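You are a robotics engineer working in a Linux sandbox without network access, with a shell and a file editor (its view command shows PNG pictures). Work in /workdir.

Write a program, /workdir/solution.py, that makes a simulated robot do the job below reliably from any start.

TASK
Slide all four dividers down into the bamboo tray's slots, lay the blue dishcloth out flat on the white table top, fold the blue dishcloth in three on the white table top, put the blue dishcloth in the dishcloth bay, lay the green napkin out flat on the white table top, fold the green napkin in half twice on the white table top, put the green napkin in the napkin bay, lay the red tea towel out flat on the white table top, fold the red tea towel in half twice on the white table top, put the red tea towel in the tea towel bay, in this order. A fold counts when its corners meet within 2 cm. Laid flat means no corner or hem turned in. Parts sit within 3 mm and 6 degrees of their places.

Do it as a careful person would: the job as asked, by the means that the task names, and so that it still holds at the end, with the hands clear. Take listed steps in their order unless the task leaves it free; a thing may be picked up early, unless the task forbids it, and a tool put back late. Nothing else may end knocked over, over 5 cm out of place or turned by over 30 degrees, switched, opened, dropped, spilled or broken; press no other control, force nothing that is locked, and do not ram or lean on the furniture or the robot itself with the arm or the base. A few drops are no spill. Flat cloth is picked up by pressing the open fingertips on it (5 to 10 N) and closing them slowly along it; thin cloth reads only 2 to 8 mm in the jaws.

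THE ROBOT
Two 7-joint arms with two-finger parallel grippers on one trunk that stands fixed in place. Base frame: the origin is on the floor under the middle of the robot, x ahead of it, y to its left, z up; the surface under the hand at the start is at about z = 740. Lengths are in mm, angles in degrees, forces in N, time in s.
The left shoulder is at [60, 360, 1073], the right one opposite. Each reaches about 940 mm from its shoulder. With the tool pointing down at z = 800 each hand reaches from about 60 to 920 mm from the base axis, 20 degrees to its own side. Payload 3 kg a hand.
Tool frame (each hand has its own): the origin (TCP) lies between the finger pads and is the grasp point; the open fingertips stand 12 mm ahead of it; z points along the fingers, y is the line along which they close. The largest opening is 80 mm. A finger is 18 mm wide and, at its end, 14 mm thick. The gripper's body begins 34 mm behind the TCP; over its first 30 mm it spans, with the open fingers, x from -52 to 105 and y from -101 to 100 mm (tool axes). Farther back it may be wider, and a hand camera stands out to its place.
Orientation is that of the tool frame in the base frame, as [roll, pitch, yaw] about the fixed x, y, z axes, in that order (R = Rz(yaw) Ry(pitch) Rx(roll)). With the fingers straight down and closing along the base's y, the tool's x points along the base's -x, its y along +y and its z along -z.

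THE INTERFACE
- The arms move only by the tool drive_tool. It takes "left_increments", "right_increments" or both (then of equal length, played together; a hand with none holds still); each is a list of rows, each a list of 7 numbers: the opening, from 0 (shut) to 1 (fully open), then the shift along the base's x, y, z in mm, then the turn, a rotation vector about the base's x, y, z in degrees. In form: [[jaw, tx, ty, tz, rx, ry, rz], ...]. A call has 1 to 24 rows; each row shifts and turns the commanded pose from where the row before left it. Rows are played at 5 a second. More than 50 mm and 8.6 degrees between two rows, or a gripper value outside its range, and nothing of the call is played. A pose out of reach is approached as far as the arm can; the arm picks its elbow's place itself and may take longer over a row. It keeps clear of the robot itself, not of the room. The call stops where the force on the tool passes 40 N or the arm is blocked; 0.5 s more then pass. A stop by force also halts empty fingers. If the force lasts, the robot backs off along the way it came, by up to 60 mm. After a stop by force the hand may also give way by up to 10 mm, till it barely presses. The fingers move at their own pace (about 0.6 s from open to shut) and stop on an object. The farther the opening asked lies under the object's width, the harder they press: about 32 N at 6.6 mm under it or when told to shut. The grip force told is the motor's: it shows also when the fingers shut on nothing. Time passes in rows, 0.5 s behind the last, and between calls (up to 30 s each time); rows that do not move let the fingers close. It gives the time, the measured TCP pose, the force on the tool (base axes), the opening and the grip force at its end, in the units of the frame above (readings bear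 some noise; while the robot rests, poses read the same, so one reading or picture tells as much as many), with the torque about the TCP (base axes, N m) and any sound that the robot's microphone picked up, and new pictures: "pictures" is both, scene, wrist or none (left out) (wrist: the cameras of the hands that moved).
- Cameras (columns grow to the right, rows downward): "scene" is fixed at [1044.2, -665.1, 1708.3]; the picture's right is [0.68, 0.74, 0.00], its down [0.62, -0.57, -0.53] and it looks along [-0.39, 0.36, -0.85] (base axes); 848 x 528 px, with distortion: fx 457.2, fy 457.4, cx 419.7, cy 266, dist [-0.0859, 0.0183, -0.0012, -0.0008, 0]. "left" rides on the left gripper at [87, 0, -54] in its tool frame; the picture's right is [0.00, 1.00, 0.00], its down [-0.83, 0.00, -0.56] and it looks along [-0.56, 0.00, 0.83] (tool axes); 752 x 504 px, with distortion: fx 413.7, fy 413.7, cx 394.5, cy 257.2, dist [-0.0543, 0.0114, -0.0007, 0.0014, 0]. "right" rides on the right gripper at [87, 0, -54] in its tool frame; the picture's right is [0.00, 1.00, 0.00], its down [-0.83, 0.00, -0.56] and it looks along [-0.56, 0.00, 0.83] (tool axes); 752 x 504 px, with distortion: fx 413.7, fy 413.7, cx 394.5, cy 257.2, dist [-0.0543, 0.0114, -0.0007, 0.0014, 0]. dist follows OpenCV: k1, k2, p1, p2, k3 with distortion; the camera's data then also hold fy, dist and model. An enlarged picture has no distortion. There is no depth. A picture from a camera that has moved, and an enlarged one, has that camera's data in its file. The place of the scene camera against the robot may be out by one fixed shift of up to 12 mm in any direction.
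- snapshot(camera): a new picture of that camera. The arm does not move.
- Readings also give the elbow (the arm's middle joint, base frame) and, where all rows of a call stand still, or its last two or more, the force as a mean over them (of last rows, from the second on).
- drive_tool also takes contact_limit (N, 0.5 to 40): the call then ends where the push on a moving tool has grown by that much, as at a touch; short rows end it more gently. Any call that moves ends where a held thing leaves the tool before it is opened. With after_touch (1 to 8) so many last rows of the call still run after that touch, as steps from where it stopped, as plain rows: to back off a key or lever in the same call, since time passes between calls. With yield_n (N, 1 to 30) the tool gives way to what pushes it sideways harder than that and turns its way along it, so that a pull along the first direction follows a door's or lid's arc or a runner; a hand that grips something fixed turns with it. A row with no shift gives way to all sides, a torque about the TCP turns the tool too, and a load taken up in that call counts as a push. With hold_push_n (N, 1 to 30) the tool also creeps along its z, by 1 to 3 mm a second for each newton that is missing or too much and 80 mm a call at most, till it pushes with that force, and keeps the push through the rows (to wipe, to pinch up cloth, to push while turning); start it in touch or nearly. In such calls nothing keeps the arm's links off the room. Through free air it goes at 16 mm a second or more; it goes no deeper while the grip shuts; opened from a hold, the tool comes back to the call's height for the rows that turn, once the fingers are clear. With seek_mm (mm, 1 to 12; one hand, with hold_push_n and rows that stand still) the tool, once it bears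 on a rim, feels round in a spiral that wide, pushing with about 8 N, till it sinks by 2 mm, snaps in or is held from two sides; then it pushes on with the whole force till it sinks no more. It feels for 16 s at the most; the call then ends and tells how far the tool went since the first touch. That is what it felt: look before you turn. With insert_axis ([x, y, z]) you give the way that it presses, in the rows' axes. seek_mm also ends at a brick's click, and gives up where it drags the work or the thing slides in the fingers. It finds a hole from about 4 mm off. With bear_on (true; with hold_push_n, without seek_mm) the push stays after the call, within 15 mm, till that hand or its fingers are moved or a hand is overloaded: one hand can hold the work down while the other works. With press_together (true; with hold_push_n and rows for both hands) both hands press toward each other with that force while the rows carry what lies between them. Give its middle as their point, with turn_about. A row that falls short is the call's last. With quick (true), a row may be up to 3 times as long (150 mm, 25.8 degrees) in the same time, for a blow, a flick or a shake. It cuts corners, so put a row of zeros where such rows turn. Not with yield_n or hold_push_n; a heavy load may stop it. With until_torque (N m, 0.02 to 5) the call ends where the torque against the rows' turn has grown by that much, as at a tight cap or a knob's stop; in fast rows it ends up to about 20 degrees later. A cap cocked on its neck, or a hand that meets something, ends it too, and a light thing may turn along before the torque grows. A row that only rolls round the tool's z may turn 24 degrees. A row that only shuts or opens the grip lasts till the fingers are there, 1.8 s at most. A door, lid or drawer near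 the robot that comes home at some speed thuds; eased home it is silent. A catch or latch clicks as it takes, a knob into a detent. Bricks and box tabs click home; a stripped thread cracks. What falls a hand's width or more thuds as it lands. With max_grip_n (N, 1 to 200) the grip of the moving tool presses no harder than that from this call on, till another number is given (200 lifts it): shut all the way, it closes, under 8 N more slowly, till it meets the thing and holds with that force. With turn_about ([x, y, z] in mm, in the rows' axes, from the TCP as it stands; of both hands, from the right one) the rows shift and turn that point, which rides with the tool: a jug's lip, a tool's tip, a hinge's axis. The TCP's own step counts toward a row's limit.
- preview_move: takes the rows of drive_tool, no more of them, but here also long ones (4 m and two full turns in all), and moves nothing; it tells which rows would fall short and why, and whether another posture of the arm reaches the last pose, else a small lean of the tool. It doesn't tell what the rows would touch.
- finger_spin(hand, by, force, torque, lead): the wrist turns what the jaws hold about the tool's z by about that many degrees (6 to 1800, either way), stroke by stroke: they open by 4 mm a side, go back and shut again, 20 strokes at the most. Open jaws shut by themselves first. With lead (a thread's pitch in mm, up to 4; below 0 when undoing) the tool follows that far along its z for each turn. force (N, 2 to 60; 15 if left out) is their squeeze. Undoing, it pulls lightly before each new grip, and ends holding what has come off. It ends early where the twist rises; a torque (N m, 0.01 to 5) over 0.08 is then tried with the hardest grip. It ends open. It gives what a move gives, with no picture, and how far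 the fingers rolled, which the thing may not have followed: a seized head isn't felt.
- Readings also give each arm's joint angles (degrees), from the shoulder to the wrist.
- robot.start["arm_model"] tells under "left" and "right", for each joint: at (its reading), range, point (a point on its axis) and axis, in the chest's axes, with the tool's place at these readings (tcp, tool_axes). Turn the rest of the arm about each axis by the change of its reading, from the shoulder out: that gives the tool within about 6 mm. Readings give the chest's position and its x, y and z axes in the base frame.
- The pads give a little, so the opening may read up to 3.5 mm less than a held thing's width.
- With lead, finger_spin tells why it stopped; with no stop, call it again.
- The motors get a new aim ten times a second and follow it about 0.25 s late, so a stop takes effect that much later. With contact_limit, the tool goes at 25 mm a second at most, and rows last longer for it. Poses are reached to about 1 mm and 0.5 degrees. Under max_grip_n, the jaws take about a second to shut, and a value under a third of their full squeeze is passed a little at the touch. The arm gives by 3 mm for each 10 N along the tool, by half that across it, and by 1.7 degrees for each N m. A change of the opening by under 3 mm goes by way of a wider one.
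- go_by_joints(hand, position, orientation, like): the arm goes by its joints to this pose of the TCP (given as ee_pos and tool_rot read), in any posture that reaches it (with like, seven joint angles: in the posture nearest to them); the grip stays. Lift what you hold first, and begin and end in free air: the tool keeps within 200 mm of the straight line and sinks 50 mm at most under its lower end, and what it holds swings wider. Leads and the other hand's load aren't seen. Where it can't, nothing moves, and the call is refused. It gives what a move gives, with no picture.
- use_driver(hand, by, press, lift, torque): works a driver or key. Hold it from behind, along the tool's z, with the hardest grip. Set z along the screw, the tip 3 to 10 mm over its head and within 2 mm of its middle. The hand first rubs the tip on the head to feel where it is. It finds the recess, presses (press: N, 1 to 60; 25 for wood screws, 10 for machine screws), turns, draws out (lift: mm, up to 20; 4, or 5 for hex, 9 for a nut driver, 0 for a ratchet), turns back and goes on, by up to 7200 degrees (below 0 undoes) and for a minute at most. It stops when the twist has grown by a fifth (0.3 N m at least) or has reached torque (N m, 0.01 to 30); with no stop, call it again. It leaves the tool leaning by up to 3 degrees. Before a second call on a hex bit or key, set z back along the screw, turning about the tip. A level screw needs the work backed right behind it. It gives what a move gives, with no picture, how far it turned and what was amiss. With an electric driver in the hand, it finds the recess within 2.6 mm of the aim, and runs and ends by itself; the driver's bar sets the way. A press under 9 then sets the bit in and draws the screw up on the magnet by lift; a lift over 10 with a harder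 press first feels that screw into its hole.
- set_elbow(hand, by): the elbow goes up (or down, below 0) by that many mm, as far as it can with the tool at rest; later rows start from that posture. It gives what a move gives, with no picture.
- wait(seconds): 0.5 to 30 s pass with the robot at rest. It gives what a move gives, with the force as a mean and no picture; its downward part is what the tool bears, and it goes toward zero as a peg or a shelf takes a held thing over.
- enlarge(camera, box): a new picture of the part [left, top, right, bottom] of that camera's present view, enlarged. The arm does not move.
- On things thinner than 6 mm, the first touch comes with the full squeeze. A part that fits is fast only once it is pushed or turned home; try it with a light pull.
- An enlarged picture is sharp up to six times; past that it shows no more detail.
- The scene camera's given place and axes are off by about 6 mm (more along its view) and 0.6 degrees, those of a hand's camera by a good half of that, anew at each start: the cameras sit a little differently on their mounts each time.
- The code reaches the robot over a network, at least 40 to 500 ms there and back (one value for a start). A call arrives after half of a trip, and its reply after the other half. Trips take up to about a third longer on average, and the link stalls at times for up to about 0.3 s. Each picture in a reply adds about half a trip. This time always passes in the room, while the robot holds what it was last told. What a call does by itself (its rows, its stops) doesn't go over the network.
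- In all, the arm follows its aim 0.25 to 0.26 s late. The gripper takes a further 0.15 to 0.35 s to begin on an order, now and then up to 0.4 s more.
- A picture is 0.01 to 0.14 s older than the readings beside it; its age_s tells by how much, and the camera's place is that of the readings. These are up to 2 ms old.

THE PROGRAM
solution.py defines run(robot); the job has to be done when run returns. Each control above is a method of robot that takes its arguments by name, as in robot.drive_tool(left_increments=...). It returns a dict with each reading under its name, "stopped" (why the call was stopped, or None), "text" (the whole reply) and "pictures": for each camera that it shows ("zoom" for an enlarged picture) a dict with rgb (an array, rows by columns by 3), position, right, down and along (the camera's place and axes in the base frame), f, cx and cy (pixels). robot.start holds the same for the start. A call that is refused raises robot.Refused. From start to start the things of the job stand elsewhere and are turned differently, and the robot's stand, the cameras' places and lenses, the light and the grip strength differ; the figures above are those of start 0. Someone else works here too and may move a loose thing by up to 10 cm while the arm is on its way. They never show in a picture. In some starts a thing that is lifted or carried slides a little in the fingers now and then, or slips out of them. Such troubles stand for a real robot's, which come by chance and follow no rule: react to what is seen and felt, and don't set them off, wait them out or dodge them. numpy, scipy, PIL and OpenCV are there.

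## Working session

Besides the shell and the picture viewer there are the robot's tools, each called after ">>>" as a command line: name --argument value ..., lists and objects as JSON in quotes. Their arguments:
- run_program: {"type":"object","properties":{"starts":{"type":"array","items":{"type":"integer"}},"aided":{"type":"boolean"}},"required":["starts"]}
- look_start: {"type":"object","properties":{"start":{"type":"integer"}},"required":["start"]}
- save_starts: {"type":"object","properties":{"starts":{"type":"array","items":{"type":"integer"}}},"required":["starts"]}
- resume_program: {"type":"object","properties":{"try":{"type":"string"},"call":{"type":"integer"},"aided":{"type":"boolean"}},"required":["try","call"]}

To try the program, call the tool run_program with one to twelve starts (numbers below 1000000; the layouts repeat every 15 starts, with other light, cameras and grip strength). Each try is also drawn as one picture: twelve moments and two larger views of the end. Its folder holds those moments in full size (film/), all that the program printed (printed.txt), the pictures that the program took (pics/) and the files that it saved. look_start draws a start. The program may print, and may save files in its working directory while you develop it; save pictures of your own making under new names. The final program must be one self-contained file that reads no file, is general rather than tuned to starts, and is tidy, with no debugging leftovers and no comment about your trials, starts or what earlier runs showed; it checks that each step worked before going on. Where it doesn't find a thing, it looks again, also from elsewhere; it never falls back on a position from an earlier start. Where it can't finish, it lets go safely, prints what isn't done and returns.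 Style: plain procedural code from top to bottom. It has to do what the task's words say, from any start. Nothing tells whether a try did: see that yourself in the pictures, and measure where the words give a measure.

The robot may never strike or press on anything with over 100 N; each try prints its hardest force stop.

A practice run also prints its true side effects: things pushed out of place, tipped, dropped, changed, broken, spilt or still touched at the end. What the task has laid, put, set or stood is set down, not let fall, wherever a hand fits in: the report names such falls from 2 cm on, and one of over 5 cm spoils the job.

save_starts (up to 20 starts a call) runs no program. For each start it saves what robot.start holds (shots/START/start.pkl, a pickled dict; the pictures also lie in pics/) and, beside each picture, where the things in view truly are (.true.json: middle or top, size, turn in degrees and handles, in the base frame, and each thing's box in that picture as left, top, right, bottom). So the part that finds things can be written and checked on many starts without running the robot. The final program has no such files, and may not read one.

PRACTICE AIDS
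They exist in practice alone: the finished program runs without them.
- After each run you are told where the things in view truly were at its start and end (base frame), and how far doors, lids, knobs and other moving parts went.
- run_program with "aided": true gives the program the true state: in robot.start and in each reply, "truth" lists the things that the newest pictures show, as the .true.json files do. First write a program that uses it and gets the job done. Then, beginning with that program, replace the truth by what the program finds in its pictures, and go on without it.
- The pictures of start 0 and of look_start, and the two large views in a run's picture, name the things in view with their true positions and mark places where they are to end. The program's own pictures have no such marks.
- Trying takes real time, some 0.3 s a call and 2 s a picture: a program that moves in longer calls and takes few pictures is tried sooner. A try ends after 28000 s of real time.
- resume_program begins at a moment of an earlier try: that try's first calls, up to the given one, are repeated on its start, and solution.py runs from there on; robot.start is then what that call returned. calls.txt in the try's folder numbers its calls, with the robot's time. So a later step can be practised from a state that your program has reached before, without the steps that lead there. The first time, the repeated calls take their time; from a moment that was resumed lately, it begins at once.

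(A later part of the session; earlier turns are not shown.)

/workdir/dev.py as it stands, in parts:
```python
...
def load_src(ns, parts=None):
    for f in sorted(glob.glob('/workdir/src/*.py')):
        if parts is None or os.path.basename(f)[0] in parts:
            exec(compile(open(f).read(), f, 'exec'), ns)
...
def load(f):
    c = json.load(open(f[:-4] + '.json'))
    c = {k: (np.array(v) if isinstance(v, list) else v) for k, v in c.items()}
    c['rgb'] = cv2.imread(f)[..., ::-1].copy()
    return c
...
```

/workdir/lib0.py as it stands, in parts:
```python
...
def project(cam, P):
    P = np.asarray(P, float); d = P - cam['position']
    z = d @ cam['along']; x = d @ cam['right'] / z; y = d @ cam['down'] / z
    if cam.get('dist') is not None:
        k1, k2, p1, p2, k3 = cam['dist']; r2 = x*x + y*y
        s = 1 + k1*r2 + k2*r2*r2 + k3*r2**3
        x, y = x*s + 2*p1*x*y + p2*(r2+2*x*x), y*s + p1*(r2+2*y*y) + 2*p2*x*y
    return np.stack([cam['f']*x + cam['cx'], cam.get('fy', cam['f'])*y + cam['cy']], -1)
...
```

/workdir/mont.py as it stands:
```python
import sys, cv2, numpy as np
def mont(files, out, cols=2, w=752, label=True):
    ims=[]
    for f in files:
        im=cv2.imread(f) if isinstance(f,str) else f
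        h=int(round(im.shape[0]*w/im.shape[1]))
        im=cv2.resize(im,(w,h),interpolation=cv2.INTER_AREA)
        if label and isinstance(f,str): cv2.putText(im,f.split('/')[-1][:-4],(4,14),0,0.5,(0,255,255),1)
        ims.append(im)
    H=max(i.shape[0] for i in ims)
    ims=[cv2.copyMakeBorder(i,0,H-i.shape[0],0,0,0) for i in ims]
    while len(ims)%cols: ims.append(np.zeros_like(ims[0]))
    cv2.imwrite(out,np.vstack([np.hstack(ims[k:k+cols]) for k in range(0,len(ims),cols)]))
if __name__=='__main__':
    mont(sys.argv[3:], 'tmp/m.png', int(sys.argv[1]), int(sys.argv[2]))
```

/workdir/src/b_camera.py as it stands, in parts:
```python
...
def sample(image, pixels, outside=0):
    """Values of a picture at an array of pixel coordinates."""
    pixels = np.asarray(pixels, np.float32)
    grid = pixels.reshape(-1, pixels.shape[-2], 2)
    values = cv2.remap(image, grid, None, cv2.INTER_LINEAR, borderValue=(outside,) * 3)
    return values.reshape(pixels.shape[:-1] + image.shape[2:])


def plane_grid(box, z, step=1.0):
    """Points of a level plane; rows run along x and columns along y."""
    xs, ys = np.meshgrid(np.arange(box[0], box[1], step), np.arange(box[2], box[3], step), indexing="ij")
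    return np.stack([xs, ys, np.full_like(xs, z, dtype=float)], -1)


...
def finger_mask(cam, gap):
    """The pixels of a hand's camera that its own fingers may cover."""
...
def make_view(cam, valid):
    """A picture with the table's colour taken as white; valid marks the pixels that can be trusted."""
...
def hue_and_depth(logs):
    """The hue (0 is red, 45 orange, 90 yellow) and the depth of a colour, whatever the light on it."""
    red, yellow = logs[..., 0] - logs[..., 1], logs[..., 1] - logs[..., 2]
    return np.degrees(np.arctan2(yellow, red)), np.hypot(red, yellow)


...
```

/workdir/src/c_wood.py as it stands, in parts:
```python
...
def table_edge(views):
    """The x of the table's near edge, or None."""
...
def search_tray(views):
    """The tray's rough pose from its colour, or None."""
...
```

```bash
cd /workdir && cat src/h_folding.py
```

```text
# ---------------------------------------------------------------- folding a cloth and putting it in its bay

FARTHEST_BAY = 735.0
PUSH_GAP = 40.0
BITE = 32.0


def bay_place(name, inward=TRAY_WIDTH / 2, z=TABLE):
    """A point on the middle line of the cloth's bay, this far in from the outside of the tray's left wall."""
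    return placed(state["tray"], [BAYS[name][0] * state["way round"], TRAY_WIDTH / 2 - inward, z - TABLE])


def grip_across(corners, share):
    """The poses for pinching a cloth at its left and right side, this share of the way along it; None if out of reach."""
    right, left = corners[0] + share * (corners[1] - corners[0]), corners[3] + share * (corners[2] - corners[3])
    axis = axis_from(right, left)
    spots = {"left": at(left - 11 * heading(axis), TABLE), "right": at(right + 11 * heading(axis), TABLE)}
    leans = hem_leans(axis, np.linalg.norm(spots["left"] - spots["right"]))
    poses = {hand: (spot, leaning(hand, spot, *leans[hand], most=36)) for hand, spot in spots.items()}
    return poses if -15 < axis < 195 and all(R is not None for _, R in poses.values()) else None


def first_fold_grip(name, outline):
    """The poses for pinching a flat cloth to fold it along its long sides; None where it lies badly for that."""
    corners, (short, long) = quadrangle_of(outline), CLOTHS[name]["sides"]
    if CLOTHS[name]["thirds"]:
        return grip_across(corners, 2 / 3) if abs(axis_from(*corners[[0, 3]]) - 90) < 25 else None
    turned = [np.roll(corners, k, 0) for k in (0, 1, -1)]
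    grips = [grip_across(c, 1 / 2 + 5 / short) for c in turned if side_lengths(c)[3] > long - 30]
    return next((grip for grip in grips if grip), None)


def fingertips(hand):
    """The spot of the table over which the fingertips' lowest edge stands, at that edge's height over a cloth."""
    return position(hand) - over([0, 0], orientation(hand)) + TABLE * UP


def take_across(poses, gap, force):
    """Pinch with both hands and try the hold. Gives the span, the middle and the axis of the line between them, or None."""
    if not poses:
        return None
    if pinch(poses, dict.fromkeys(HANDS, gap), force):
        left, right = (at(fingertips(hand), TABLE) for hand in HANDS)
        rise(HANDS, 10)
        note("across", [opening(h) for h in HANDS], left - poses["left"][0], right - poses["right"][0], [state["reply"][h + "_force"] for h in HANDS])
        if both_hold():
            return np.linalg.norm(left - right) + 1, (left + right) / 2, axis_from(right, left)
        rise(HANDS, -8)
    go(both(*[way(hand, jaw=gap, rows=5) for hand in HANDS]), hold_push_n=5)
    rise(HANDS)
    return None


def fold_in_three(name, outline, gap):
    """Carry the line two thirds of the way in over to the near hem, so that the cloth lies in three layers."""
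    line = take_across(first_fold_grip(name, outline), gap, 8)
    if line:
        span, middle, axis = line
        third = CLOTHS[name]["sides"][0] / 3
        radius = third - gap / 2
        arc = ((15 - third, 18), (-0.4 * radius, 0.7 * radius), (0.3 * radius, 0.75 * radius), (0.75 * radius, 0.5 * radius), (radius - 3, 13))
        lay_crease(gap, axis + 90, *[hold(span, middle + (third + s) * heading(axis + 90), height, axis, speed=80) for s, height in arc])
    state["facing"] = 90
    return middle_of(outline)


def lay_crease(gap, outward, *ways):
    """Carry the pinched crease along the waypoints and undo the pinch; a cloth that doesn't get there is just set down."""
    if both_hold():
        go(*ways)
        note("down", [(opening(h), state["reply"][h + "_force"]) for h in HANDS], (state["reply"]["stopped"] or "")[:60])
        watch("down", 70)
    if both_hold() and all(np.linalg.norm(position(hand) - ways[-1][hand][0]) < 25 for hand in HANDS):
        release(HANDS, outward, gap)
    else:
        set_down_cloth()


def fold_once(name, outline, gap):
    """Lift the cloth by its middle line till both halves hang, and draw them down on the table, crease first.

    The strip is laid aslant, so that both hands fit at its middle."""
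    short, long = CLOTHS[name]["sides"]
    place, back = work_place(600 + long / 6, 10), heading(-45)
    line = take_across(first_fold_grip(name, outline), gap, 8)
    if line:
        span, middle, axis = line
        free, crease = (short - gap) / 2, place - (short / 4 - gap / 2) * back
        start = crease + (free + 45) * back
        go(*swing(span, (middle, free + 25, axis), (start, free + 25, 45), speed=130), hold(span, start, free + 15, 45, rows=4))
        path = ((free + 20, free - 10), (free / 2 + 32, free / 2 + 5), (40, 25), (0, 8))
        lay_crease(gap, 135, *[hold(span, crease + s * back, height, 45, speed=120) for s, height in path])
    return place


def push_together(poses, inward, force, drag=0):
    """Pinch a cloth at its rim: the inner finger rests on it, and the outer one pushes the rim up against that."""
    def shifted(distance, part=0.0, share=None, **pace):
        drags = {hand: drag * (hand == "right") for hand in poses}
        return both(*[way(hand, aim(hand)[0] + (distance + part * drags[hand]) * inward, jaw=None if share is None else share * (PUSH_GAP - drags[hand]), **pace) for hand in poses])

    if press_on(poses, dict.fromkeys(poses, PUSH_GAP), force):
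        if drag:
            go(shifted(0, 1, rows=4), shifted(0, 0.5, 1, rows=3), shifted(0, 0.5), shifted(0, 0.5, 0.8), shifted(14, 0, 0, rows=4), shifted(16), shifted(16, rows=2), hold_push_n=force)
        else:
            go(shifted(0, 0, 7 / 8), shifted(14, 0, 0, rows=7), shifted(16), shifted(16, rows=2), hold_push_n=force)
    note("pushed", {hand: (position(hand)[2], opening(hand)) for hand in poses}, state["reply"]["stopped"])
    return all(map(has_cloth, poses))


def take_end(name, outline, tilt):
    """Pinch both layers at the strip's near end, and see that they peel off the table together.

    The inner fingers rest on the strip while the outer ones, tilted down to the table, push its end up against them.
    Gives the span, the middle and the axis of the pinched line, or None."""
    right, left = (at(corner, TABLE) for corner in seen_along(quadrangle_of(outline), 45)[[0, 3]])
    axis = axis_from(right, left)
    across, along = heading(axis), heading(axis - 90)
    spots = {"left": left - 4 * across + 12 * along, "right": right + 10 * across + 12 * along}
    leans = hem_leans(axis, np.linalg.norm(spots["left"] - spots["right"]))
    poses = {hand: (spot, turn(across, -tilt) @ tool(*leans[hand], leans[hand][0])) for hand, spot in spots.items()}
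    if not push_together(poses, along, 12, 21):
        release(HANDS, axis + 90, PUSH_GAP)
        return None
    ends = [at(position(hand) - over([0, 0], orientation(hand)), TABLE) for hand in HANDS]
    span, middle = np.linalg.norm(ends[0] - ends[1]) + 1, (ends[0] + ends[1]) / 2
    go(hold(span, middle + 2 * along, 8, axis, speed=100), hold(span, middle + 16 * along, 14, axis, speed=100), pictures="wrist")
    uncovered = np.array([[right + a * along + b * across for a in range(0, 24, 2)] for b in range(0, 34, 2)])
    view = view_of("right")
    left_behind = colour_test(name)(sample(view["logs"], project(view, uncovered))).mean()
    note("end", tilt, span, [e - spots[h] for e, h in zip(ends, HANDS)], [opening(h) for h in HANDS], "left behind", left_behind)
    watch("peeled", 60)
    if both_hold() and left_behind < 0.15 and not state.get("put back"):
        return span, middle, axis
    go(hold(span, middle - 2 * along, 5, axis, speed=100))
    release(HANDS, axis + 90, PUSH_GAP)
    return None


def fold_by_end(name, outline, tilt):
    """Lift the strip by one end, draw it straight over the table's near edge, and lay the held end back on the other one."""
    edge, long = state["edge"], CLOTHS[name]["sides"][1]
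    line = take_end(name, outline, tilt)
    if not line:
        return middle_of(outline)
    span, middle, axis = line
    free, crease = long - BITE, max(edge + 25 + long / 2, 670)
    radius, height, along = free - long / 2, free + 25, heading(axis - 90)
    go(hold(span, middle + 0.4 * free * along, 0.6 * free, axis, speed=150),
       *swing(span, (middle + 0.5 * free * along, height, axis), (work_place(600), height, 90), speed=150))
    watch("hung", 120)
    if both_hold():
        brink = work_place(edge - 45)
        go(hold(span, brink, height, 90, speed=200), hold(span, brink, 0.55 * free, 90, speed=200), hold(span, brink, 0.55 * free, 90, rows=3),
           hold(span, work_place(edge + 0.45 * free), 35, 90, speed=150), hold(span, work_place(crease + radius), 14, 90, speed=130))
    watch("drawn", 120)
    arc = ((0.5, 0.55 * radius), (0, 0.88 * radius), (-0.5, 0.58 * radius), (-0.88, 22), (-1, 9))
    lay_crease(PUSH_GAP, 180, *[hold(span, work_place(crease + s * radius), h, 90, speed=110) for s, h in arc])
    state["facing"] = 180
    return work_place(crease - long / 4)


def take_ridge(outline, gap):
    """Take a strip across its middle, with both of its layers in both hands.

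    The left hand pinches the crease and raises a ridge from there; the right one shuts on that ridge at the open side.
    Gives the span, the middle and the axis of the line between the hands, or None."""
    corners = seen_along(quadrangle_of(outline), 45)
    right, left = at(corners[:2].mean(0), TABLE), at(corners[2:].mean(0), TABLE)
    axis = axis_from(right, left)
    crease, hem = left - 6 * heading(axis), left - state.get("apart", 104) * heading(axis)
    lean = state.get("pinch lean", 8)
    R = leaning("left", crease, axis - 180, lean)
    if R is None or not pinch({"left": (crease, R)}, {"left": gap}, 8):
        let_go(["left"], gap)
        return None
    astride = tool(axis, 22, axis)
    unwind("right")
    go(carry("right", over(hem - 60 * heading(axis), astride, 90), astride, jaw=80, speed=450),
       carry("right", over(hem, astride, 9), astride, speed=150))
    watch("ridge 0", 0)
    last, tilt = state.get("lift", 60), state.get("tilt", 30)
    for height in (last / 3, last * 2 / 3, last, last + 14, last + 28):
        R = tool(axis - 180, lean + tilt * min(height / last, 1), axis - 180)
        go(carry("left", over(crease, R, height), R, speed=80))
        watch("ridge %d" % height, 0)
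        if height >= last:
            go(way("right", jaw=0, rows=6), way("right", rows=2))
            note("ridge", height, [opening(h) for h in HANDS], fingertips("left") - crease, fingertips("right") - hem, state["reply"]["stopped"])
            watch("shut", 0)
            if both_hold():
                return np.linalg.norm(fingertips("left") - fingertips("right")) - 2, (crease + hem) / 2, axis
            go(way("right", jaw=80))
    set_down_cloth()
    return None


def fold_again(name, outline, gap):
    """Lift the strip by its middle, and draw both halves over the table's near edge, which lays them on one another."""
    edge, long = state["edge"], CLOTHS[name]["sides"][1]
    crease = work_place(np.clip(bay_place(name)[0], edge + long / 2 + 50, FARTHEST_BAY - 15))
    line = take_ridge(outline, gap)
    if line:
        span, middle, axis = line
        height, brink = (long - gap) / 2 + 25, work_place(edge - 115)
        go(*swing(span, (middle, height, axis), (work_place(580), height, 90), speed=130))
        watch("lifted", 80)
        lay_crease(gap, 0, hold(span, brink, height, 90, speed=200), hold(span, brink, 10, 90, speed=200), hold(span, brink, 10, 90, rows=2),
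                   hold(span, work_place(edge - 35), 9, 90, speed=100), hold(span, work_place(edge + 25), 8, 90, speed=60),
                   hold(span, work_place(edge + 60), 10, 90, speed=130), hold(span, crease, 9, 90, speed=130))
    state["facing"] = 180
    return crease - [long / 4, 0, 0]


def take_crease(edge, inward):
    """Pinch a folded cloth at the middle of its last crease."""
    return push_together({"right": (edge + 12 * heading(inward), tool(inward - 90))}, heading(inward), 3)


def tow(name, inward, trail):
    """Tow the held cloth over the table and the tray's wall into its bay.

    The hand turns as the cloth trails behind it, and swings wide to bring the tail in line with the bay."""
    p, R, _ = aim("right")
    offset, tail = yaw_and_swing("right", R)[0] - inward, at(p, TABLE) + trail * heading(inward)
    end, across = TRAY_WIDTH / 2 + 0.45 * trail + 5, heading(state["tray"][3])
    depths, heights = (-100, -25, 30, 0.6 * end, end - 25, end), (p[2] - TABLE + 16, 90, 90, 63, 38, 24)
    ways, p = [way("right", p + 12 * UP, speed=60)], at(p, TABLE)
    depth = TRAY_WIDTH / 2 - own_axes(state["tray"], p)[1]
    while depth < end - 1:
        wide = np.clip(0.6 * (bay_place(name) - tail) @ across, -45, 45) * np.clip(-depth / 120, 0, 1)
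        p = p + min(23, end - depth) * unit(bay_place(name, depth + 60) + wide * across - p)
        depth, tail = TRAY_WIDTH / 2 - own_axes(state["tray"], p)[1], p + trail * unit(tail - p)
        ways.append(way("right", p + np.interp(depth, depths, heights) * UP, tool(bearing(tail - p) + offset), speed=120))
    go(*ways)
    state["facing"] = yaw_and_swing("right", orientation("right"))[0] - offset
    watch("towed", 70)


def put_in_bay(name, near):
    """Bring the bay within reach, and tow the folded cloth into it."""
    if locate_tray() is not None and bay_place(name)[0] > FARTHEST_BAY + 10:
        slide_tray(state["tray"] - [bay_place(name)[0] - FARTHEST_BAY, 0, 0, 0, 0, 0])
        locate_tray()
    outline, _ = find_cloth(name, near, 380)
    if outline is None:
        return
    corners = seen_along(quadrangle_of(outline), state["facing"])
    edge, tail = at(corners[[0, 3]].mean(0), TABLE), at(corners[[1, 2]].mean(0), TABLE)
    inward, length = bearing(tail - edge) % 360, np.linalg.norm(tail - edge)
    if CLOTHS[name]["thirds"]:
        if pinch({"right": (edge + 20 * heading(inward), tool(inward))}, {"right": 80}, 9):
            tow(name, inward, length - 20)
        let_go(["right"], 50)
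    else:
        if take_crease(edge, inward):
            tow(name, inward, length - 30)
        release(["right"], state["facing"] - 180, PUSH_GAP)


def fits_size(outline, width, length, slack):
    """Whether an outline is a rectangle of this size, closely enough for the corners of its layers to meet."""
    corners = quadrangle_of(outline)
    sides = side_lengths(corners)
    misfits = [sides - [a, b, a, b] for a, b in ((width, length), (length, width))]
    return any(-20 * slack < m.min() and m.max() < 14 * slack for m in misfits) and max(departure(outline, corners)) < 14 * slack


def stage_of(name, outline, slack):
    """How far a cloth has come, as far as its outline tells."""
    short, long = CLOTHS[name]["sides"]
    folded = (short / 3, long) if CLOTHS[name]["thirds"] else (short / 2, long / 2)
    if inside_tray(outline).any():
        in_bay = (np.abs((outline - bay_place(name)) @ axes_of(state["tray"]))[:, :2] < [BAYS[name][1] / 2 + 8, 156]).all()
        return "in its bay" if in_bay and fits_size(outline, *folded, slack + 0.4) else "crumpled"
    if fits_size(outline, *folded, slack):
        return "folded"
    if fits_size(outline, short / 2, long, slack + 0.2):
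        return "folded once"
    return "flat" if is_flat(name, outline) else "crumpled"


def put_away(name):
    """Lay a cloth flat, fold it and put it in its bay. A step that fails is repeated; a spoilt fold is begun anew."""
    stages = ["crumpled", "flat"] + ["folded once"] * (not CLOTHS[name]["thirds"]) + ["folded", "in its bay"]
    stage, near, repeats, setbacks = "crumpled", work_place(700, 250), 0, 0
    while stage != "in its bay" and setbacks < 6:
        if stage == "crumpled":
            outline = lay_out_flat(name, near, setbacks > 0)
        else:
            if stage == "folded":
                put_in_bay(name, near)
                near = bay_place(name)
            elif stage == "folded once":
                near = fold_by_end(name, outline, (2, 3, 1)[repeats]) if state.get("by end") else fold_again(name, outline, 50 + 7 * repeats)
            elif CLOTHS[name]["thirds"]:
                near = fold_in_three(name, outline, CLOTHS[name]["gap"] + 5 * repeats)
            else:
                near = fold_once(name, outline, CLOTHS[name]["gap"] + 5 * repeats)
            outline, _ = find_cloth(name, near, 400)
        if outline is None:
            break
        shown, near = stage_of(name, outline, 1 + 0.12 * setbacks), middle_of(outline)
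        shot("%s > %s" % (stage, shown), outline, marks=quadrangle_of(outline), fold=True)
        if shown == stages[stages.index(stage) + 1]:
            stage, repeats = shown, 0
        elif shown == stage and repeats < 2:
            repeats += 1
        else:
            stage, repeats, setbacks = "crumpled", 0, setbacks + 1
    return stage
```

```bash
cd /workdir && sed -n 1,125p src/d_dividers.py; cat runs/037_start162/calls.log | cut -c1-250; ls runs/037_start162 runs/037_start162/pics
```

```text
# ---------------------------------------------------------------- putting the dividers in

GRIP_HEIGHT = 36.0
CARRY_HEIGHT = TABLE + TRAY_RIM + GRIP_HEIGHT + 22


def survey():
    """Find the table's edge and the tray, and learn how the right camera sits on its mount."""
    views, pose = [], None
    for target, tilt in (((700, -480), 24), ((620, -300), 0), ((620, -650), 0)):
        if pose is None:
            views.append(look("right", target, 500, 0, park("left"), tilts=(tilt,)))
            state["edge"] = table_edge(views)
            pose = None if state["edge"] is None else search_tray(views)
    for _ in range(3):
        if pose is None:
            return False
        views = [look("right", pose[:2] + [20, 0], 420, 170),
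                 look("right", pose[:2] + [0, 20], 420, 90),
                 look("right", pose[:2] + [-80, 170], 420, 90),
                 look("right", pose[:2] + [-80, -150], 420, 90),
                 look("right", pose[:2] + [-100, 20], 300, 50, tilts=(34,)),
                 look("right", pose[:2] + [-110, 0], 380, 0, tilts=(20,))]
        pose = search_tray(views[1:2])
        if pose is not None:
            pose = fit_outline(views[1:2], TRAY, pose, (16, 6))[0]
            pose, points, mount = fit_outline(views, TRAY, pose, (14, 8, 4, 2), calibrate=True)
            views = [remounted(v, mount) for v in views]
            if all(len(fit_outline([v], TRAY, pose, (2,), free=[])[1]) > 30 for v in views):
                break
    else:
        return False
    state["mount"]["right"] = mount
    state["edge"] = table_edge(views) or state["edge"]
    state["tray"] = pose
    labels = [placed(pose, [[(side * x + dx, y, TRAY_FLOOR) for y in range(-44, 45, 2)]
                            for x, _ in BAYS.values() for dx in (-5, 0, 5)]) for side in (1, -1)]
    lettering = [np.abs(np.diff(sample(views[1]["logs"], project(views[1], p))[..., 0], 2)).mean() for p in labels]
    state["way round"] = 1 if lettering[0] > lettering[1] else -1
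    note("calibrated", pose, len(points), mount, lettering, state["edge"])
    return True


def locate_tray():
    """Measure the tray's pose anew; gives the picture, or None where the tray isn't found."""
    for height, yaw in ((420, 90), (480, 150), (500, 30)):
        view = look("right", state["tray"][:2] + [0, 20], height, yaw)
        pose, points, _ = fit_outline([view], tray_shape(), state["tray"], (10, 4, 2))
        if not tray_is_pinned(points):
            pose = search_tray([view])
            if pose is None:
                continue
            pose, points, _ = fit_outline([view], tray_shape(), pose, (24, 10, 4, 2))
        if tray_is_pinned(points):
            state["tray"] = pose
            note("tray", pose[[0, 1, 3]], len(points))
            return view
    return None


def slot_place(n, tray=None):
    return placed(state["tray"] if tray is None else tray, [slot_offset(n), 0, 0])


def holds(hand, width):
    return abs(opening(hand) - width) < 4


def let_go_of_wood(hand="right", gap=28):
    go(way(hand, jaw=gap), way(hand, at(aim(hand)[0], max(aim(hand)[0][2], CARRY_HEIGHT) + 10), speed=200))


def slide_tray(goal):
    """Slide the tray over the table to a pose, by the seated divider that is best in reach."""
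    def ease(n):
        ends = [slot_place(n, pose) + (TRAY_RIM + 30) * UP for pose in (state["tray"], goal)]
        return min(0, *[reach_margin("right", p, DOWN) for p in ends]) - abs(slot_offset(n)) / 50

    n = max(state["filled"], key=ease)
    grip, R = slot_place(n) + (TRAY_RIM - 3) * UP, tool(state["tray"][3] + 90)
    go(way("right", at(grip, CARRY_HEIGHT), R, 28, speed=450))
    if not go(way("right", grip + 22 * UP), way("right", grip, speed=60))["stopped"]:
        go(way("right", jaw=0))
        if holds("right", DIVIDER_THICKNESS):
            go(way("right", at(slot_place(n, goal), grip[2]), tool(goal[3] + 90), speed=110))
            state["tray"] = goal.copy()
    let_go_of_wood()


def finger_room(p, R, gap, others):
    """How far the open fingers stay from the tray and from the other dividers."""
    points = [(x, side * (gap / 2 + y), z) for x in (-9, 9) for side in (-1, 1)
              for y, z in ((0, 12), (7, 12), (14, 12), (7, 4), (14, 4), (14, -4), (19, -11), (24, -18), (12, -18), (30, -28))]
    things = [(tray_shape(), state["tray"])] + [(DIVIDER, other) for other in others]
    return min(distance_to(shape, pose, p + np.array(points) @ R.T).min() for shape, pose in things)


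def free_spot(views, others):
    """The pose in which a divider could stand clear of everything, where both hands reach it."""
    box = (state["edge"] + 15, 800, state["tray"][1] + 100, state["tray"][1] + 700)
    grid = plane_grid(box, TABLE + 20, 5.0)
    free = (table_map(views, box, TABLE, 5.0, lambda logs: is_table(logs) | is_walnut(logs, 55)) > 0.4) & ~inside_tray(grid, 5)
    for other in others:
        free &= distance_to(DIVIDER, other, grid) > 3
    room = 5 * ndimage.distance_transform_edt(np.pad(ndimage.binary_closing(free, iterations=1), 1))[1:-1, 1:-1]
    far = np.maximum(np.linalg.norm(grid[..., :2] + [0, 55] - SHOULDER["left"][:2], axis=-1) - 740, 0)
    best = (-np.inf, None)
    for yaw in range(60, 121, 3):
        line = np.zeros((61, 61), bool)
        line[tuple(np.int32(np.outer(heading(yaw)[:2], np.arange(-30, 31)) + 30.5))] = True
        score = np.minimum(ndimage.minimum_filter(room, footprint=line, mode="constant"), 55) - far / 3 - abs(yaw - 90) / 8
        if score.max() > best[0]:
            best = (score.max(), np.r_[grid.reshape(-1, 3)[score.argmax()], yaw, 0, 0])
    return best[1]


def stand_divider_down(hand, spot, R):
    """Stand the held divider on the table with the fingers over this spot, pressed level, and let go."""
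    height = max(aim(hand)[0][2], CARRY_HEIGHT + 20)
    go(way(hand, at(aim(hand)[0], height), speed=120), way(hand, at(spot, height), R, speed=200))
    if opening(hand) > 8:
        go(way(hand, at(spot, TABLE + 75), speed=120))
        go(way(hand, at(spot, TABLE + FINGERTIP + 1), speed=25), contact_limit=8)
1 real 8 sim 1.6 drive_tool rows 5 {'pictures': 'wrist', 'quick': True} | l [422.6, 468.9, 1046.5] [-179.7, 0.3, 179.9] f [0.9, 0.7, -0.1] w 79.8 j [-5, -29, -12, 151, -6, 58, -12] | r [586.3, -479.4, 1170.8] [179.8, -10.2, -179.8] f [0.9, 0.4, -1.3]
2 real 12 sim 3.8 drive_tool rows 3 {'pictures': 'wrist', 'quick': True} | l [418.2, 470.6, 1053.7] [179.6, -0.3, 179.9] f [0.6, 0.3, -0.4] w 79.8 j [-5, -30, -11, 150, -7, 60, -11] | r [621.1, -300.1, 1145.4] [-179.9, -34.4, 179.8] f [-0.4, -0.3, -0
3 real 17 sim 7.7 drive_tool rows 15 {'pictures': 'wrist', 'quick': True} | r [728.7, -553.0, 1065.8] [179.9, -34.3, -9.7] f [0.3, 0.2, 1.0] w 80.0 j [-30, 14, 14, 115, 2, 18, -189]
4 real 21 sim 10.1 drive_tool rows 7 {'pictures': 'wrist', 'quick': True} | r [749.0, -499.4, 1067.2] [-180.0, -34.2, -90.1] f [-0.1, -0.2, 0.4] w 80.0 j [4, 27, -9, 86, -32, 68, -82]
5 real 23 sim 12.0 drive_tool rows 2 {'pictures': 'wrist', 'quick': True} | r [673.5, -349.5, 1063.9] [-180.0, -34.2, -90.1] f [0.1, 0.4, -0.4] w 80.0 j [14, 15, -4, 102, -34, 73, -67]
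6 real 26 sim 14.3 drive_tool rows 4 {'pictures': 'wrist', 'quick': True} | r [668.4, -660.3, 1068.0] [180.0, -34.3, -89.8] f [0.8, -0.6, 0.8] w 80.0 j [-6, 18, -15, 101, -34, 54, -92]
7 real 30 sim 16.0 drive_tool rows 5 {'pictures': 'wrist', 'quick': True} | r [594.5, -606.4, 985.4] [-179.8, -0.5, -130.1] f [0.0, 1.4, 0.3] w 80.0 j [-13, 12, -12, 116, 3, 52, -76]
8 real 33 sim 18.2 drive_tool rows 4 {'pictures': 'wrist', 'quick': True} | r [592.8, -560.1, 1048.5] [179.8, -14.2, -179.8] f [0.4, -0.6, 0.5] w 80.0 j [-5, 13, -15, 103, -2, 78, -20]
runs/037_start162:
calls.log
calls.txt
film
film.png
notes.txt
pics
printed.txt
solution.py

runs/037_start162/pics:
000_left.json
000_left.png
000_right.json
000_right.png
000_scene.json
000_scene.png
001_left.json
001_left.png
001_right.json
001_right.png
002_left.json
002_left.png
002_right.json
002_right.png
003_right.json
003_right.png
005_right.json
005_right.png
006_right.json
006_right.png
007_right.json
007_right.png
009_right.json
009_right.png
010_right.json
010_right.png
```

```bash
cd /workdir && python3 mont.py 3 520 runs/037_start162/pics/00[1235]_right.png runs/037_start162/pics/00[67]_right.png; cat src/c_wood.py
```

```text
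# ---------------------------------------------------------------- finding the tray and the dividers

# A pose is (x, y, z, yaw, pitch, roll), with the thing's own x along its long side.
# A shape is a list of boxes (x0, x1, y0, y1, z0, z1) in the thing's own axes, each with the test for its colour.
TRAY_LENGTH, TRAY_WIDTH, TRAY_FLOOR, TRAY_RIM = 504.0, 316.0, 5.0, 46.0
TRAY = [((-252, 252, -158, 158, 0, 5), is_bamboo), ((-252, 252, -158, -150, 0, 46), is_bamboo),
        ((-252, 252, 150, 158, 0, 46), is_bamboo)]
SLOTS = (-240.5, -113.5, 59.5, 240.0)
BAYS = {"blue dishcloth": (-177.0, 115.0), "green napkin": (-27.0, 161.0), "red tea towel": (150.0, 168.0)}
DIVIDER_LENGTH, DIVIDER_THICKNESS, DIVIDER_HEIGHT = 299.0, 12.0, 41.0
# Sunlight turns walnut as yellow as bamboo in the shade, so a divider is sought with three limits for its hue.
DIVIDER_SHAPES = [[((-149.5, 149.5, -6, 6, -20.5, 20.5), lambda logs, hue=hue: is_walnut(logs, hue))] for hue in (44, 49, 55)]
DIVIDER = DIVIDER_SHAPES[-1]
ON_TABLE, ANYHOW = [0, 1, 3], [0, 1, 2, 3, 4, 5]


def axes_of(pose):
    return Rotation.from_euler("ZYX", pose[3:6], degrees=True).as_matrix()


def placed(pose, points):
    """Points given in a thing's own axes, in the base frame."""
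    return np.asarray(points, float) @ axes_of(pose).T + pose[:3]


def own_axes(pose, points):
    return (np.asarray(points, float) - pose[:3]) @ axes_of(pose)


def distance_to(shape, pose, points):
    """How far each point is from a thing."""
    own = own_axes(pose, points)
    return np.min([np.linalg.norm(own - np.clip(own, box[::2], box[1::2]), axis=-1) for box, _ in shape], 0)


def slot_offset(n):
    return SLOTS[n] * state["way round"]


def tray_shape():
    """The tray with the dividers that sit in it."""
    return TRAY + [((slot_offset(n) - 6, slot_offset(n) + 6, -149.5, 149.5, 5, 46), is_walnut) for n in state["filled"]]


def outline_points(shape, k, eye):
    """Points on the edges of box k that are outlines from the eye: (places, edge directions, the box's middle there)."""
    limits = np.reshape(shape[k][0], (3, 2)).astype(float)
    found = []
    for a in range(3):
        b, c = (a + 1) % 3, (a + 2) % 3
        length = limits[a, 1] - limits[a, 0]
        for i, j in ((0, 0), (0, 1), (1, 0), (1, 1)):
            facing = [(eye[m] - limits[m, n]) * (2 * n - 1) > 0 for m, n in ((b, i), (c, j))]
            if facing[0] != facing[1] and length > 10:
                for t in np.linspace(limits[a, 0] + 3.5, limits[a, 1] - 3.5, int(max(5, length / 10))):
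                    p, middle = np.zeros(3), limits.mean(1)
                    p[[a, b, c]], middle[a] = (t, limits[b, i], limits[c, j]), t
                    found.append((p, np.eye(3)[a], middle))
    found = np.array(found)
    for box, _ in shape[:k] + shape[k + 1:]:
        with np.errstate(divide="ignore", invalid="ignore"):
            hits = (np.reshape(box, (3, 2)).T[:, None] + [[[-1.5]], [[1.5]]] - eye) / (found[:, 0] - eye)
        found = found[~(hits.min(0).max(1) < np.minimum(hits.max(0).min(1), 1.0))]
    return found[:, 0], found[:, 1], found[:, 2]


def measure_outline(view, shape, k, pose, reach):
    """Where the colour of box k ends near its expected outline: model points, their pixels, and the outward normals."""
    points, directions, middles = outline_points(shape, k, own_axes(pose, view["position"]))
    if not len(points):
        return np.zeros((0, 3)), np.zeros((0, 2)), np.zeros((0, 2))
    pixel = project(view, placed(pose, points))
    along = project(view, placed(pose, points + directions)) - pixel
    along /= np.maximum(np.linalg.norm(along, axis=1, keepdims=True), 1e-9)
    normal = along[:, ::-1] * [1, -1]
    normal *= np.sign(((pixel - project(view, placed(pose, middles))) * normal).sum(1, keepdims=True))
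    offsets = np.arange(-reach - 4, reach + 4.1, 0.5)
    lines = pixel[:, None] + offsets[None, :, None] * normal[:, None]
    colour = np.mean([sample(view["colour"], lines + m * along[:, None], 1) for m in (-2, -1, 0, 1, 2)], 0)
    usable, logs = sample(view["valid"], lines) > 0.99, np.log(colour)
    inside = shape[k][1](logs)
    edge = usable[:, :-16] & usable[:, 16:] & (inside[:, :-16] | inside[:, 3:-13]) & ~inside[:, 16:]
    step = np.linalg.norm(np.sqrt(colour[:, 6:-10]) - np.sqrt(colour[:, 10:-6]), axis=-1)
    strength = step * edge * (1 - 0.5 * (offsets[8:-8] / reach) ** 2)
    kept, best = np.flatnonzero(strength.max(1) > 0.04), strength.argmax(1)
    window = colour[kept[:, None], best[kept, None] + np.arange(3, 14)]
    change = window[:, :1] - window[:, -1:]
    share = np.clip(((window - window[:, -1:]) * change).sum(2) / np.maximum((change ** 2).sum(2), 1e-9), 0, 1)
    shifts = offsets[best[kept] + 3] + 0.5 * (share.sum(1) - 0.5)
    return points[kept], pixel[kept] + shifts[:, None] * normal[kept], normal[kept]


def fit_outline(views, shape, pose, reaches, free=ON_TABLE, calibrate=False):
    """Refine a pose on the pictures' edges. Gives the pose, the edge points that agree, and the camera's mount."""
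    start, free = np.r_[pose, np.zeros(6)], list(free) + list(range(6, 12)) * calibrate
    spread = np.array([20, 20, 10, 5, 5, 8, 2, 2, 2, 0.3, 0.3, 0.3])[free]
    best = start

    def changed(steps):
        values = start.copy()
        values[free] += steps * spread
        return values

    def mounted(values):
        return [remounted(v, values[6:]) for v in views] if calibrate else views

    def misses(steps):
        values = changed(steps)
        parts = [((project(v, placed(values, points)) - pixels) * normals).sum(1)
                 for v, (points, pixels, normals) in zip(mounted(values), edges)]
        return np.concatenate(parts + [steps])

    steps = np.zeros(len(free))
    for reach in reaches:
        edges = [[np.concatenate(part) for part in
                  zip(*[measure_outline(v, shape, k, best, reach) for k in range(len(shape))])] for v in mounted(best)]
        if free:
            steps = optimize.least_squares(misses, steps, loss="cauchy", f_scale=reach / 3, ftol=1e-3, xtol=1e-3).x
            best = changed(steps)
    points = np.concatenate([e[0] for e in edges])
    return best[:6], points[np.abs(misses(steps)[:len(points)]) < 1.2], best[6:]


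def best_rectangle(score, box, step, length, width, rim, bearings):
    """The pose at which a rectangle covers the most of the score while its rim covers the least."""
    half = int((math.hypot(length, width) / 2 + rim) / step) + 1
    xs, ys = np.meshgrid(*[np.arange(-half, half + 1) * step] * 2, indexing="ij")
    best = (-np.inf, None)
    for angle in bearings:
        u = heading(angle)
        beyond = np.maximum(np.abs(xs * u[0] + ys * u[1]) - length / 2, np.abs(ys * u[0] - xs * u[1]) - width / 2)
        inside = np.clip(0.5 - beyond / step, 0, 1)
        ring = np.clip(0.5 - (beyond - rim) / step, 0, 1) - inside
        kernel = inside / inside.sum() - 0.5 * ring / ring.sum()
        response = cv2.filter2D(np.float32(score), -1, np.float32(kernel), borderType=cv2.BORDER_CONSTANT)
        i, j = np.unravel_index(response.argmax(), response.shape)
        if response[i, j] > best[0]:
            best = (response[i, j], np.array([box[0] + i * step, box[2] + j * step, TABLE, angle, 0, 0]))
    return best


def table_edge(views):
    """The x of the table's near edge, or None."""
    box = (330, 700, -700, 700)
    white = table_map(views, box, TABLE, 2, is_table)
    dark, pale = white < 0.3, white > 0.7
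    rise = (dark[:-6] & dark[2:-4] & pale[4:-2] & pale[6:]).sum(1)
    return box[0] + 2 * (np.convolve(rise, np.ones(2), "same").argmax() + 3.0) if rise.max() > 40 else None


def search_tray(views):
    """The tray's rough pose from its colour, or None."""
    box = (150, 1150, -950, 50)
    score = np.nan_to_num(2 * table_map(views, box, TABLE + 20, 8, lambda logs: is_bamboo(logs) | is_walnut(logs)) - 1)
    score[:int((state["edge"] + 10 - box[0]) / 8)] = 0
    value, pose = best_rectangle(score, box, 8, TRAY_LENGTH, TRAY_WIDTH + 10, 30, np.arange(-39, 40, 3.0))
    return pose if value > 0.45 else None


def tray_is_pinned(points):
    """Whether the edge points found fix the tray both lengthwise and across."""
    across = (np.abs(points[:, 1]) > 157).sum()
    return (np.abs(points[:, 1]) < 149).sum() >= 20 and across >= 25


def inside_tray(points, margin=0.0):
    own = own_axes(state["tray"], points)
    return (np.abs(own[..., 0]) < TRAY_LENGTH / 2 + margin) & (np.abs(own[..., 1]) < TRAY_WIDTH / 2 + margin)


def bars(cells, width, step):
    """The middles and bearings of bars of a divider's length and of this width that the points fill."""
    if len(cells) < 100:
        return []
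    origin = cells.mean(0)
    cells = cells - origin
    half = int(np.linalg.norm(cells, axis=1).max()) + width
    counts = np.array([np.bincount(np.int32(cells @ heading(a + 90) + half + 0.5), minlength=2 * half + 2)
                       for a in np.arange(180) + 0.37], float)
    kernel = np.r_[[-0.06 * width] * 5, 0, 0, np.ones(width - 1), 0, 0, [-0.06 * width] * 5]
    response = ndimage.convolve1d(counts, kernel, axis=1) * step * step / (width * DIVIDER_LENGTH)
    peaks = np.argwhere((response == ndimage.maximum_filter(response, (9, 15))) & (response > 0.25))
    found = []
    for angle, offset in sorted(peaks, key=lambda k: -response[tuple(k)])[:7]:
        u, v = heading(angle + 0.37), heading(angle + 90.37)
        along = cells[np.abs(cells @ v - (offset - half)) < width / 2] @ u
        filled = np.convolve(np.bincount(np.int32(along - along.min())), np.ones(int(DIVIDER_LENGTH)))
        middle = along.min() + np.flatnonzero(filled >= 0.99 * filled.max()).mean() + 1 - DIVIDER_LENGTH / 2
        found.append((origin + middle * u + (offset - half) * v, angle + 0.37))
    return found


def spine(pose):
    return placed(pose, [(x, 0, 0) for x in range(-140, 141, 10)])


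def best_dividers(views, shape, guesses, reaches, free, least, known):
    """Those guesses that the pictures bear out once they are refined, the best first."""
    rated = []
    for guess in guesses:
        pose, points, _ = fit_outline(views, shape, guess, reaches, free)
        shown = np.concatenate([seen(v, spine(pose)) for v in views])
        walnut = np.concatenate([shape[0][1](sample(v["logs"], project(v, spine(pose)))) for v in views])
        lowest = pose[2] - np.abs(axes_of(pose)[2]) @ DIVIDER[0][0][1::2]
        borne = TABLE - 6 < lowest < TABLE + TRAY_RIM + 8 and (pose[0] > state["edge"] or inside_tray(pose[:3]))
        if borne and shown.sum() >= 15 and walnut[shown].mean() > 0.8 and len(points) > least * shown.sum():
            rated.append((len(points), pose))
    found = []
    for _, pose in sorted(rated, key=lambda r: -r[0]):
        others = [(DIVIDER, other) for other in known + found] + [(tray_shape(), state["tray"])]
        if all((distance_to(*other, spine(pose)) < 2).mean() < 0.2 for other in others):
            found.append(pose)
    return found


def standing_dividers(views, box, least=0.8):
    """The dividers that stand on the table within the box (x0, x1, y0, y1); least is how plainly they must show."""
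    box = (max(box[0], state["edge"] - 2), *box[1:])
    grid = plane_grid(box, TABLE + DIVIDER_HEIGHT / 2, 2.0)
    layers = np.array([table_map(views, box, TABLE + z, 2.0, DIVIDER[0][1]) for z in (12, 37)])
    solid = ~(layers < 0.9).any(0) & np.isfinite(layers).any(0) & ~inside_tray(grid, 5)
    guesses = [np.r_[middle, angle, 0, 0] for middle, angle in bars(grid[solid], 12, 2.0)]
    return best_dividers(views, DIVIDER, guesses, (5, 2), ON_TABLE, least, [])


def stray_dividers(views, shape, box, standing):
    """The dividers that lie or lean anywhere within the box, on the table or the tray, the plainest first."""
    guesses = []
    for z in (8, 24, 40, 56):
        grid = plane_grid(box, TABLE + z, 3.0)
        searched = np.where(inside_tray(grid, 10), shape is not DIVIDER, grid[..., 0] > state["edge"])
        cells = grid[searched & (table_map(views, box, TABLE + z, 3.0, shape[0][1]) > 0.9)]
        for known, pose in [(DIVIDER, other) for other in standing] + [(tray_shape()[3:], state["tray"])]:
            if known and len(cells):
                cells = cells[distance_to(known, pose, cells + (25 - z) * UP) > 6]
        for width, roll in ((12, 0), (36, 90)):
            guesses += [np.r_[middle, angle, 0, roll] for middle, angle in bars(cells, width, 3.0)[:2]]
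    return best_dividers(views, shape, guesses, (14, 7, 3, 2), ANYHOW, 0.7, standing)
```

View /workdir/tmp/m.png

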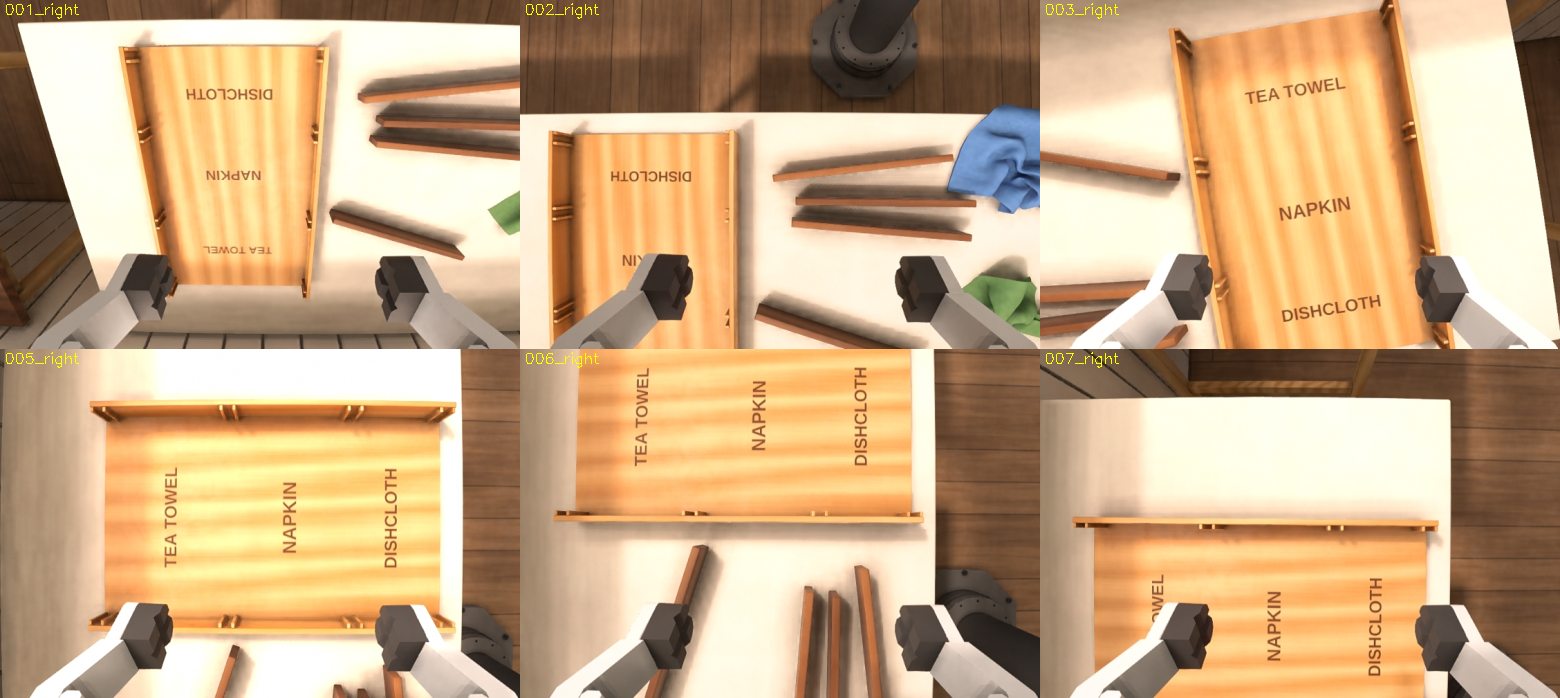

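```bash
cd /workdir && cat > tmp/s162.py <<'E'
import sys; sys.path.insert(0,'/workdir')
import dev; dev.load_src(globals())
def note(*a): print(*a)
state.update(edge=460., filled=[])
for k in (1,2,3,5,6,7,9,10):
    cam=dev.load('runs/037_start162/pics/%03d_right.png'%k)
    v=make_view(cam,~finger_mask(cam,80))
    rgb=cam['rgb'].astype(float)+4
    white=(rgb/v['colour'])[0,0]
    g=plane_grid((540,960,-600,-400),745,4.); px=project(v,g); ok=sample(v['valid'],px)>.99
    h,d=hue_and_depth(sample(v['logs'],px))
    print(k,white.round(),np.percentile(h[ok],[5,25,50,75,95]).round(),np.percentile(d[ok],[5,50,95]).round(2),search_tray([v]), table_edge([v]))
E
python3 tmp/s162.py; grep -E "ridge|\] end|pushed|> |Traceback" runs/037_start*/notes.txt | cut -c1-260
```

```text
1 [221. 189. 161.] [ 56.  70.  79.  94. 110.] [0.21 0.28 0.47] None 638.0
2 [213. 182. 157.] [59. 62. 66. 74. 84.] [0.25 0.35 0.48] [ 758. -558.  740.    0.    0.    0.] 464.0
3 [229. 195. 165.] [56. 66. 72. 84. 97.] [0.23 0.34 0.54] [ 742. -558.  740.    0.    0.    0.] None
5 [210. 179. 148.] [ 56.  81.  91. 109. 123.] [0.23 0.29 0.44] None None
6 [208. 177. 150.] [55. 66. 72. 84. 97.] [0.22 0.32 0.46] None 466.0
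7 [219. 187. 159.] [57. 64. 69. 77. 86.] [0.24 0.35 0.49] None 466.0
9 [224. 192. 163.] [56. 61. 67. 76. 89.] [0.22 0.34 0.53] [ 758. -534.  740.    0.    0.    0.] 464.0
10 [228. 196. 168.] [ 56.  65.  74.  88. 104.] [0.21 0.3  0.52] None 498.0
runs/037_start162/notes.txt:[8 18] Traceback (most recent call last):
runs/037_start163/notes.txt:[92 235] shot 7 crumpled > flat area 97597 at [670.2  77.5] [369.5 266.3 372.  260.6] [2.7 3.8]
runs/037_start163/notes.txt:[102 258] shot 8 flat > folded once area 49428 at [664.2  52. ] [377.5 131.5 368.8 132.6] [7.  6.9]
runs/037_start163/notes.txt:[118 289] ridge 60 [3.4, 4.1] [-0.  -0.2 60.2] [ 0.1 -0.7  9. ] None
runs/037_start163/notes.txt:[127 309] shot 9 folded once > folded area 24319 at [680.9  49. ] [194.8 119.4 188.1 134.5] [13.6  7.2]
runs/037_start163/notes.txt:[129 312] Traceback (most recent call last):
runs/037_start166/notes.txt:[114 344] shot 9 crumpled > flat area 63089 at [618.8 -69. ] [247.4 256.3 253.4 249.9] [5.5 6.7]
runs/037_start166/notes.txt:[124 377] shot 10 flat > folded once area 33319 at [650.7 -38.2] [138.1 258.6 125.2 252.1] [8.6 8.5]
runs/037_start166/notes.txt:[130 393] pushed {'left': [755.0, 40.2], 'right': [754.4, 39.8]} stopped in row 4 (right hand): the arm was blocked; the commanded pose is now the measured one
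runs/037_start166/notes.txt:[133 401] shot 11 folded once > folded once area 34253 at [639.1 -41. ] [143.8 248.2 128.7 260.4] [ 9.2 12.4]
runs/037_start166/notes.txt:[138 415] pushed {'left': [755.6, 1.7], 'right': [754.7, 7.4]} None
runs/037_start166/notes.txt:[139 417] end 3 118.97 [array([15.5,  8.2,  0. ]), array([ 6.5, 16. ,  0. ])] [1.7, 7.5] left behind 0.0
runs/037_start166/notes.txt:[150 445] shot 12 folded once > crumpled area 21391 at [603.  -35.8] [122.6 152.8 146.1 170.4] [16.2 17.7]
```

```bash
cd /workdir && python3 mont.py 4 400 runs/037_start163/w*.png runs/037_start163/z*.png runs/037_start163/f*[0-9].png runs/037_start163/c*t.png
```

```text
(no output)
```

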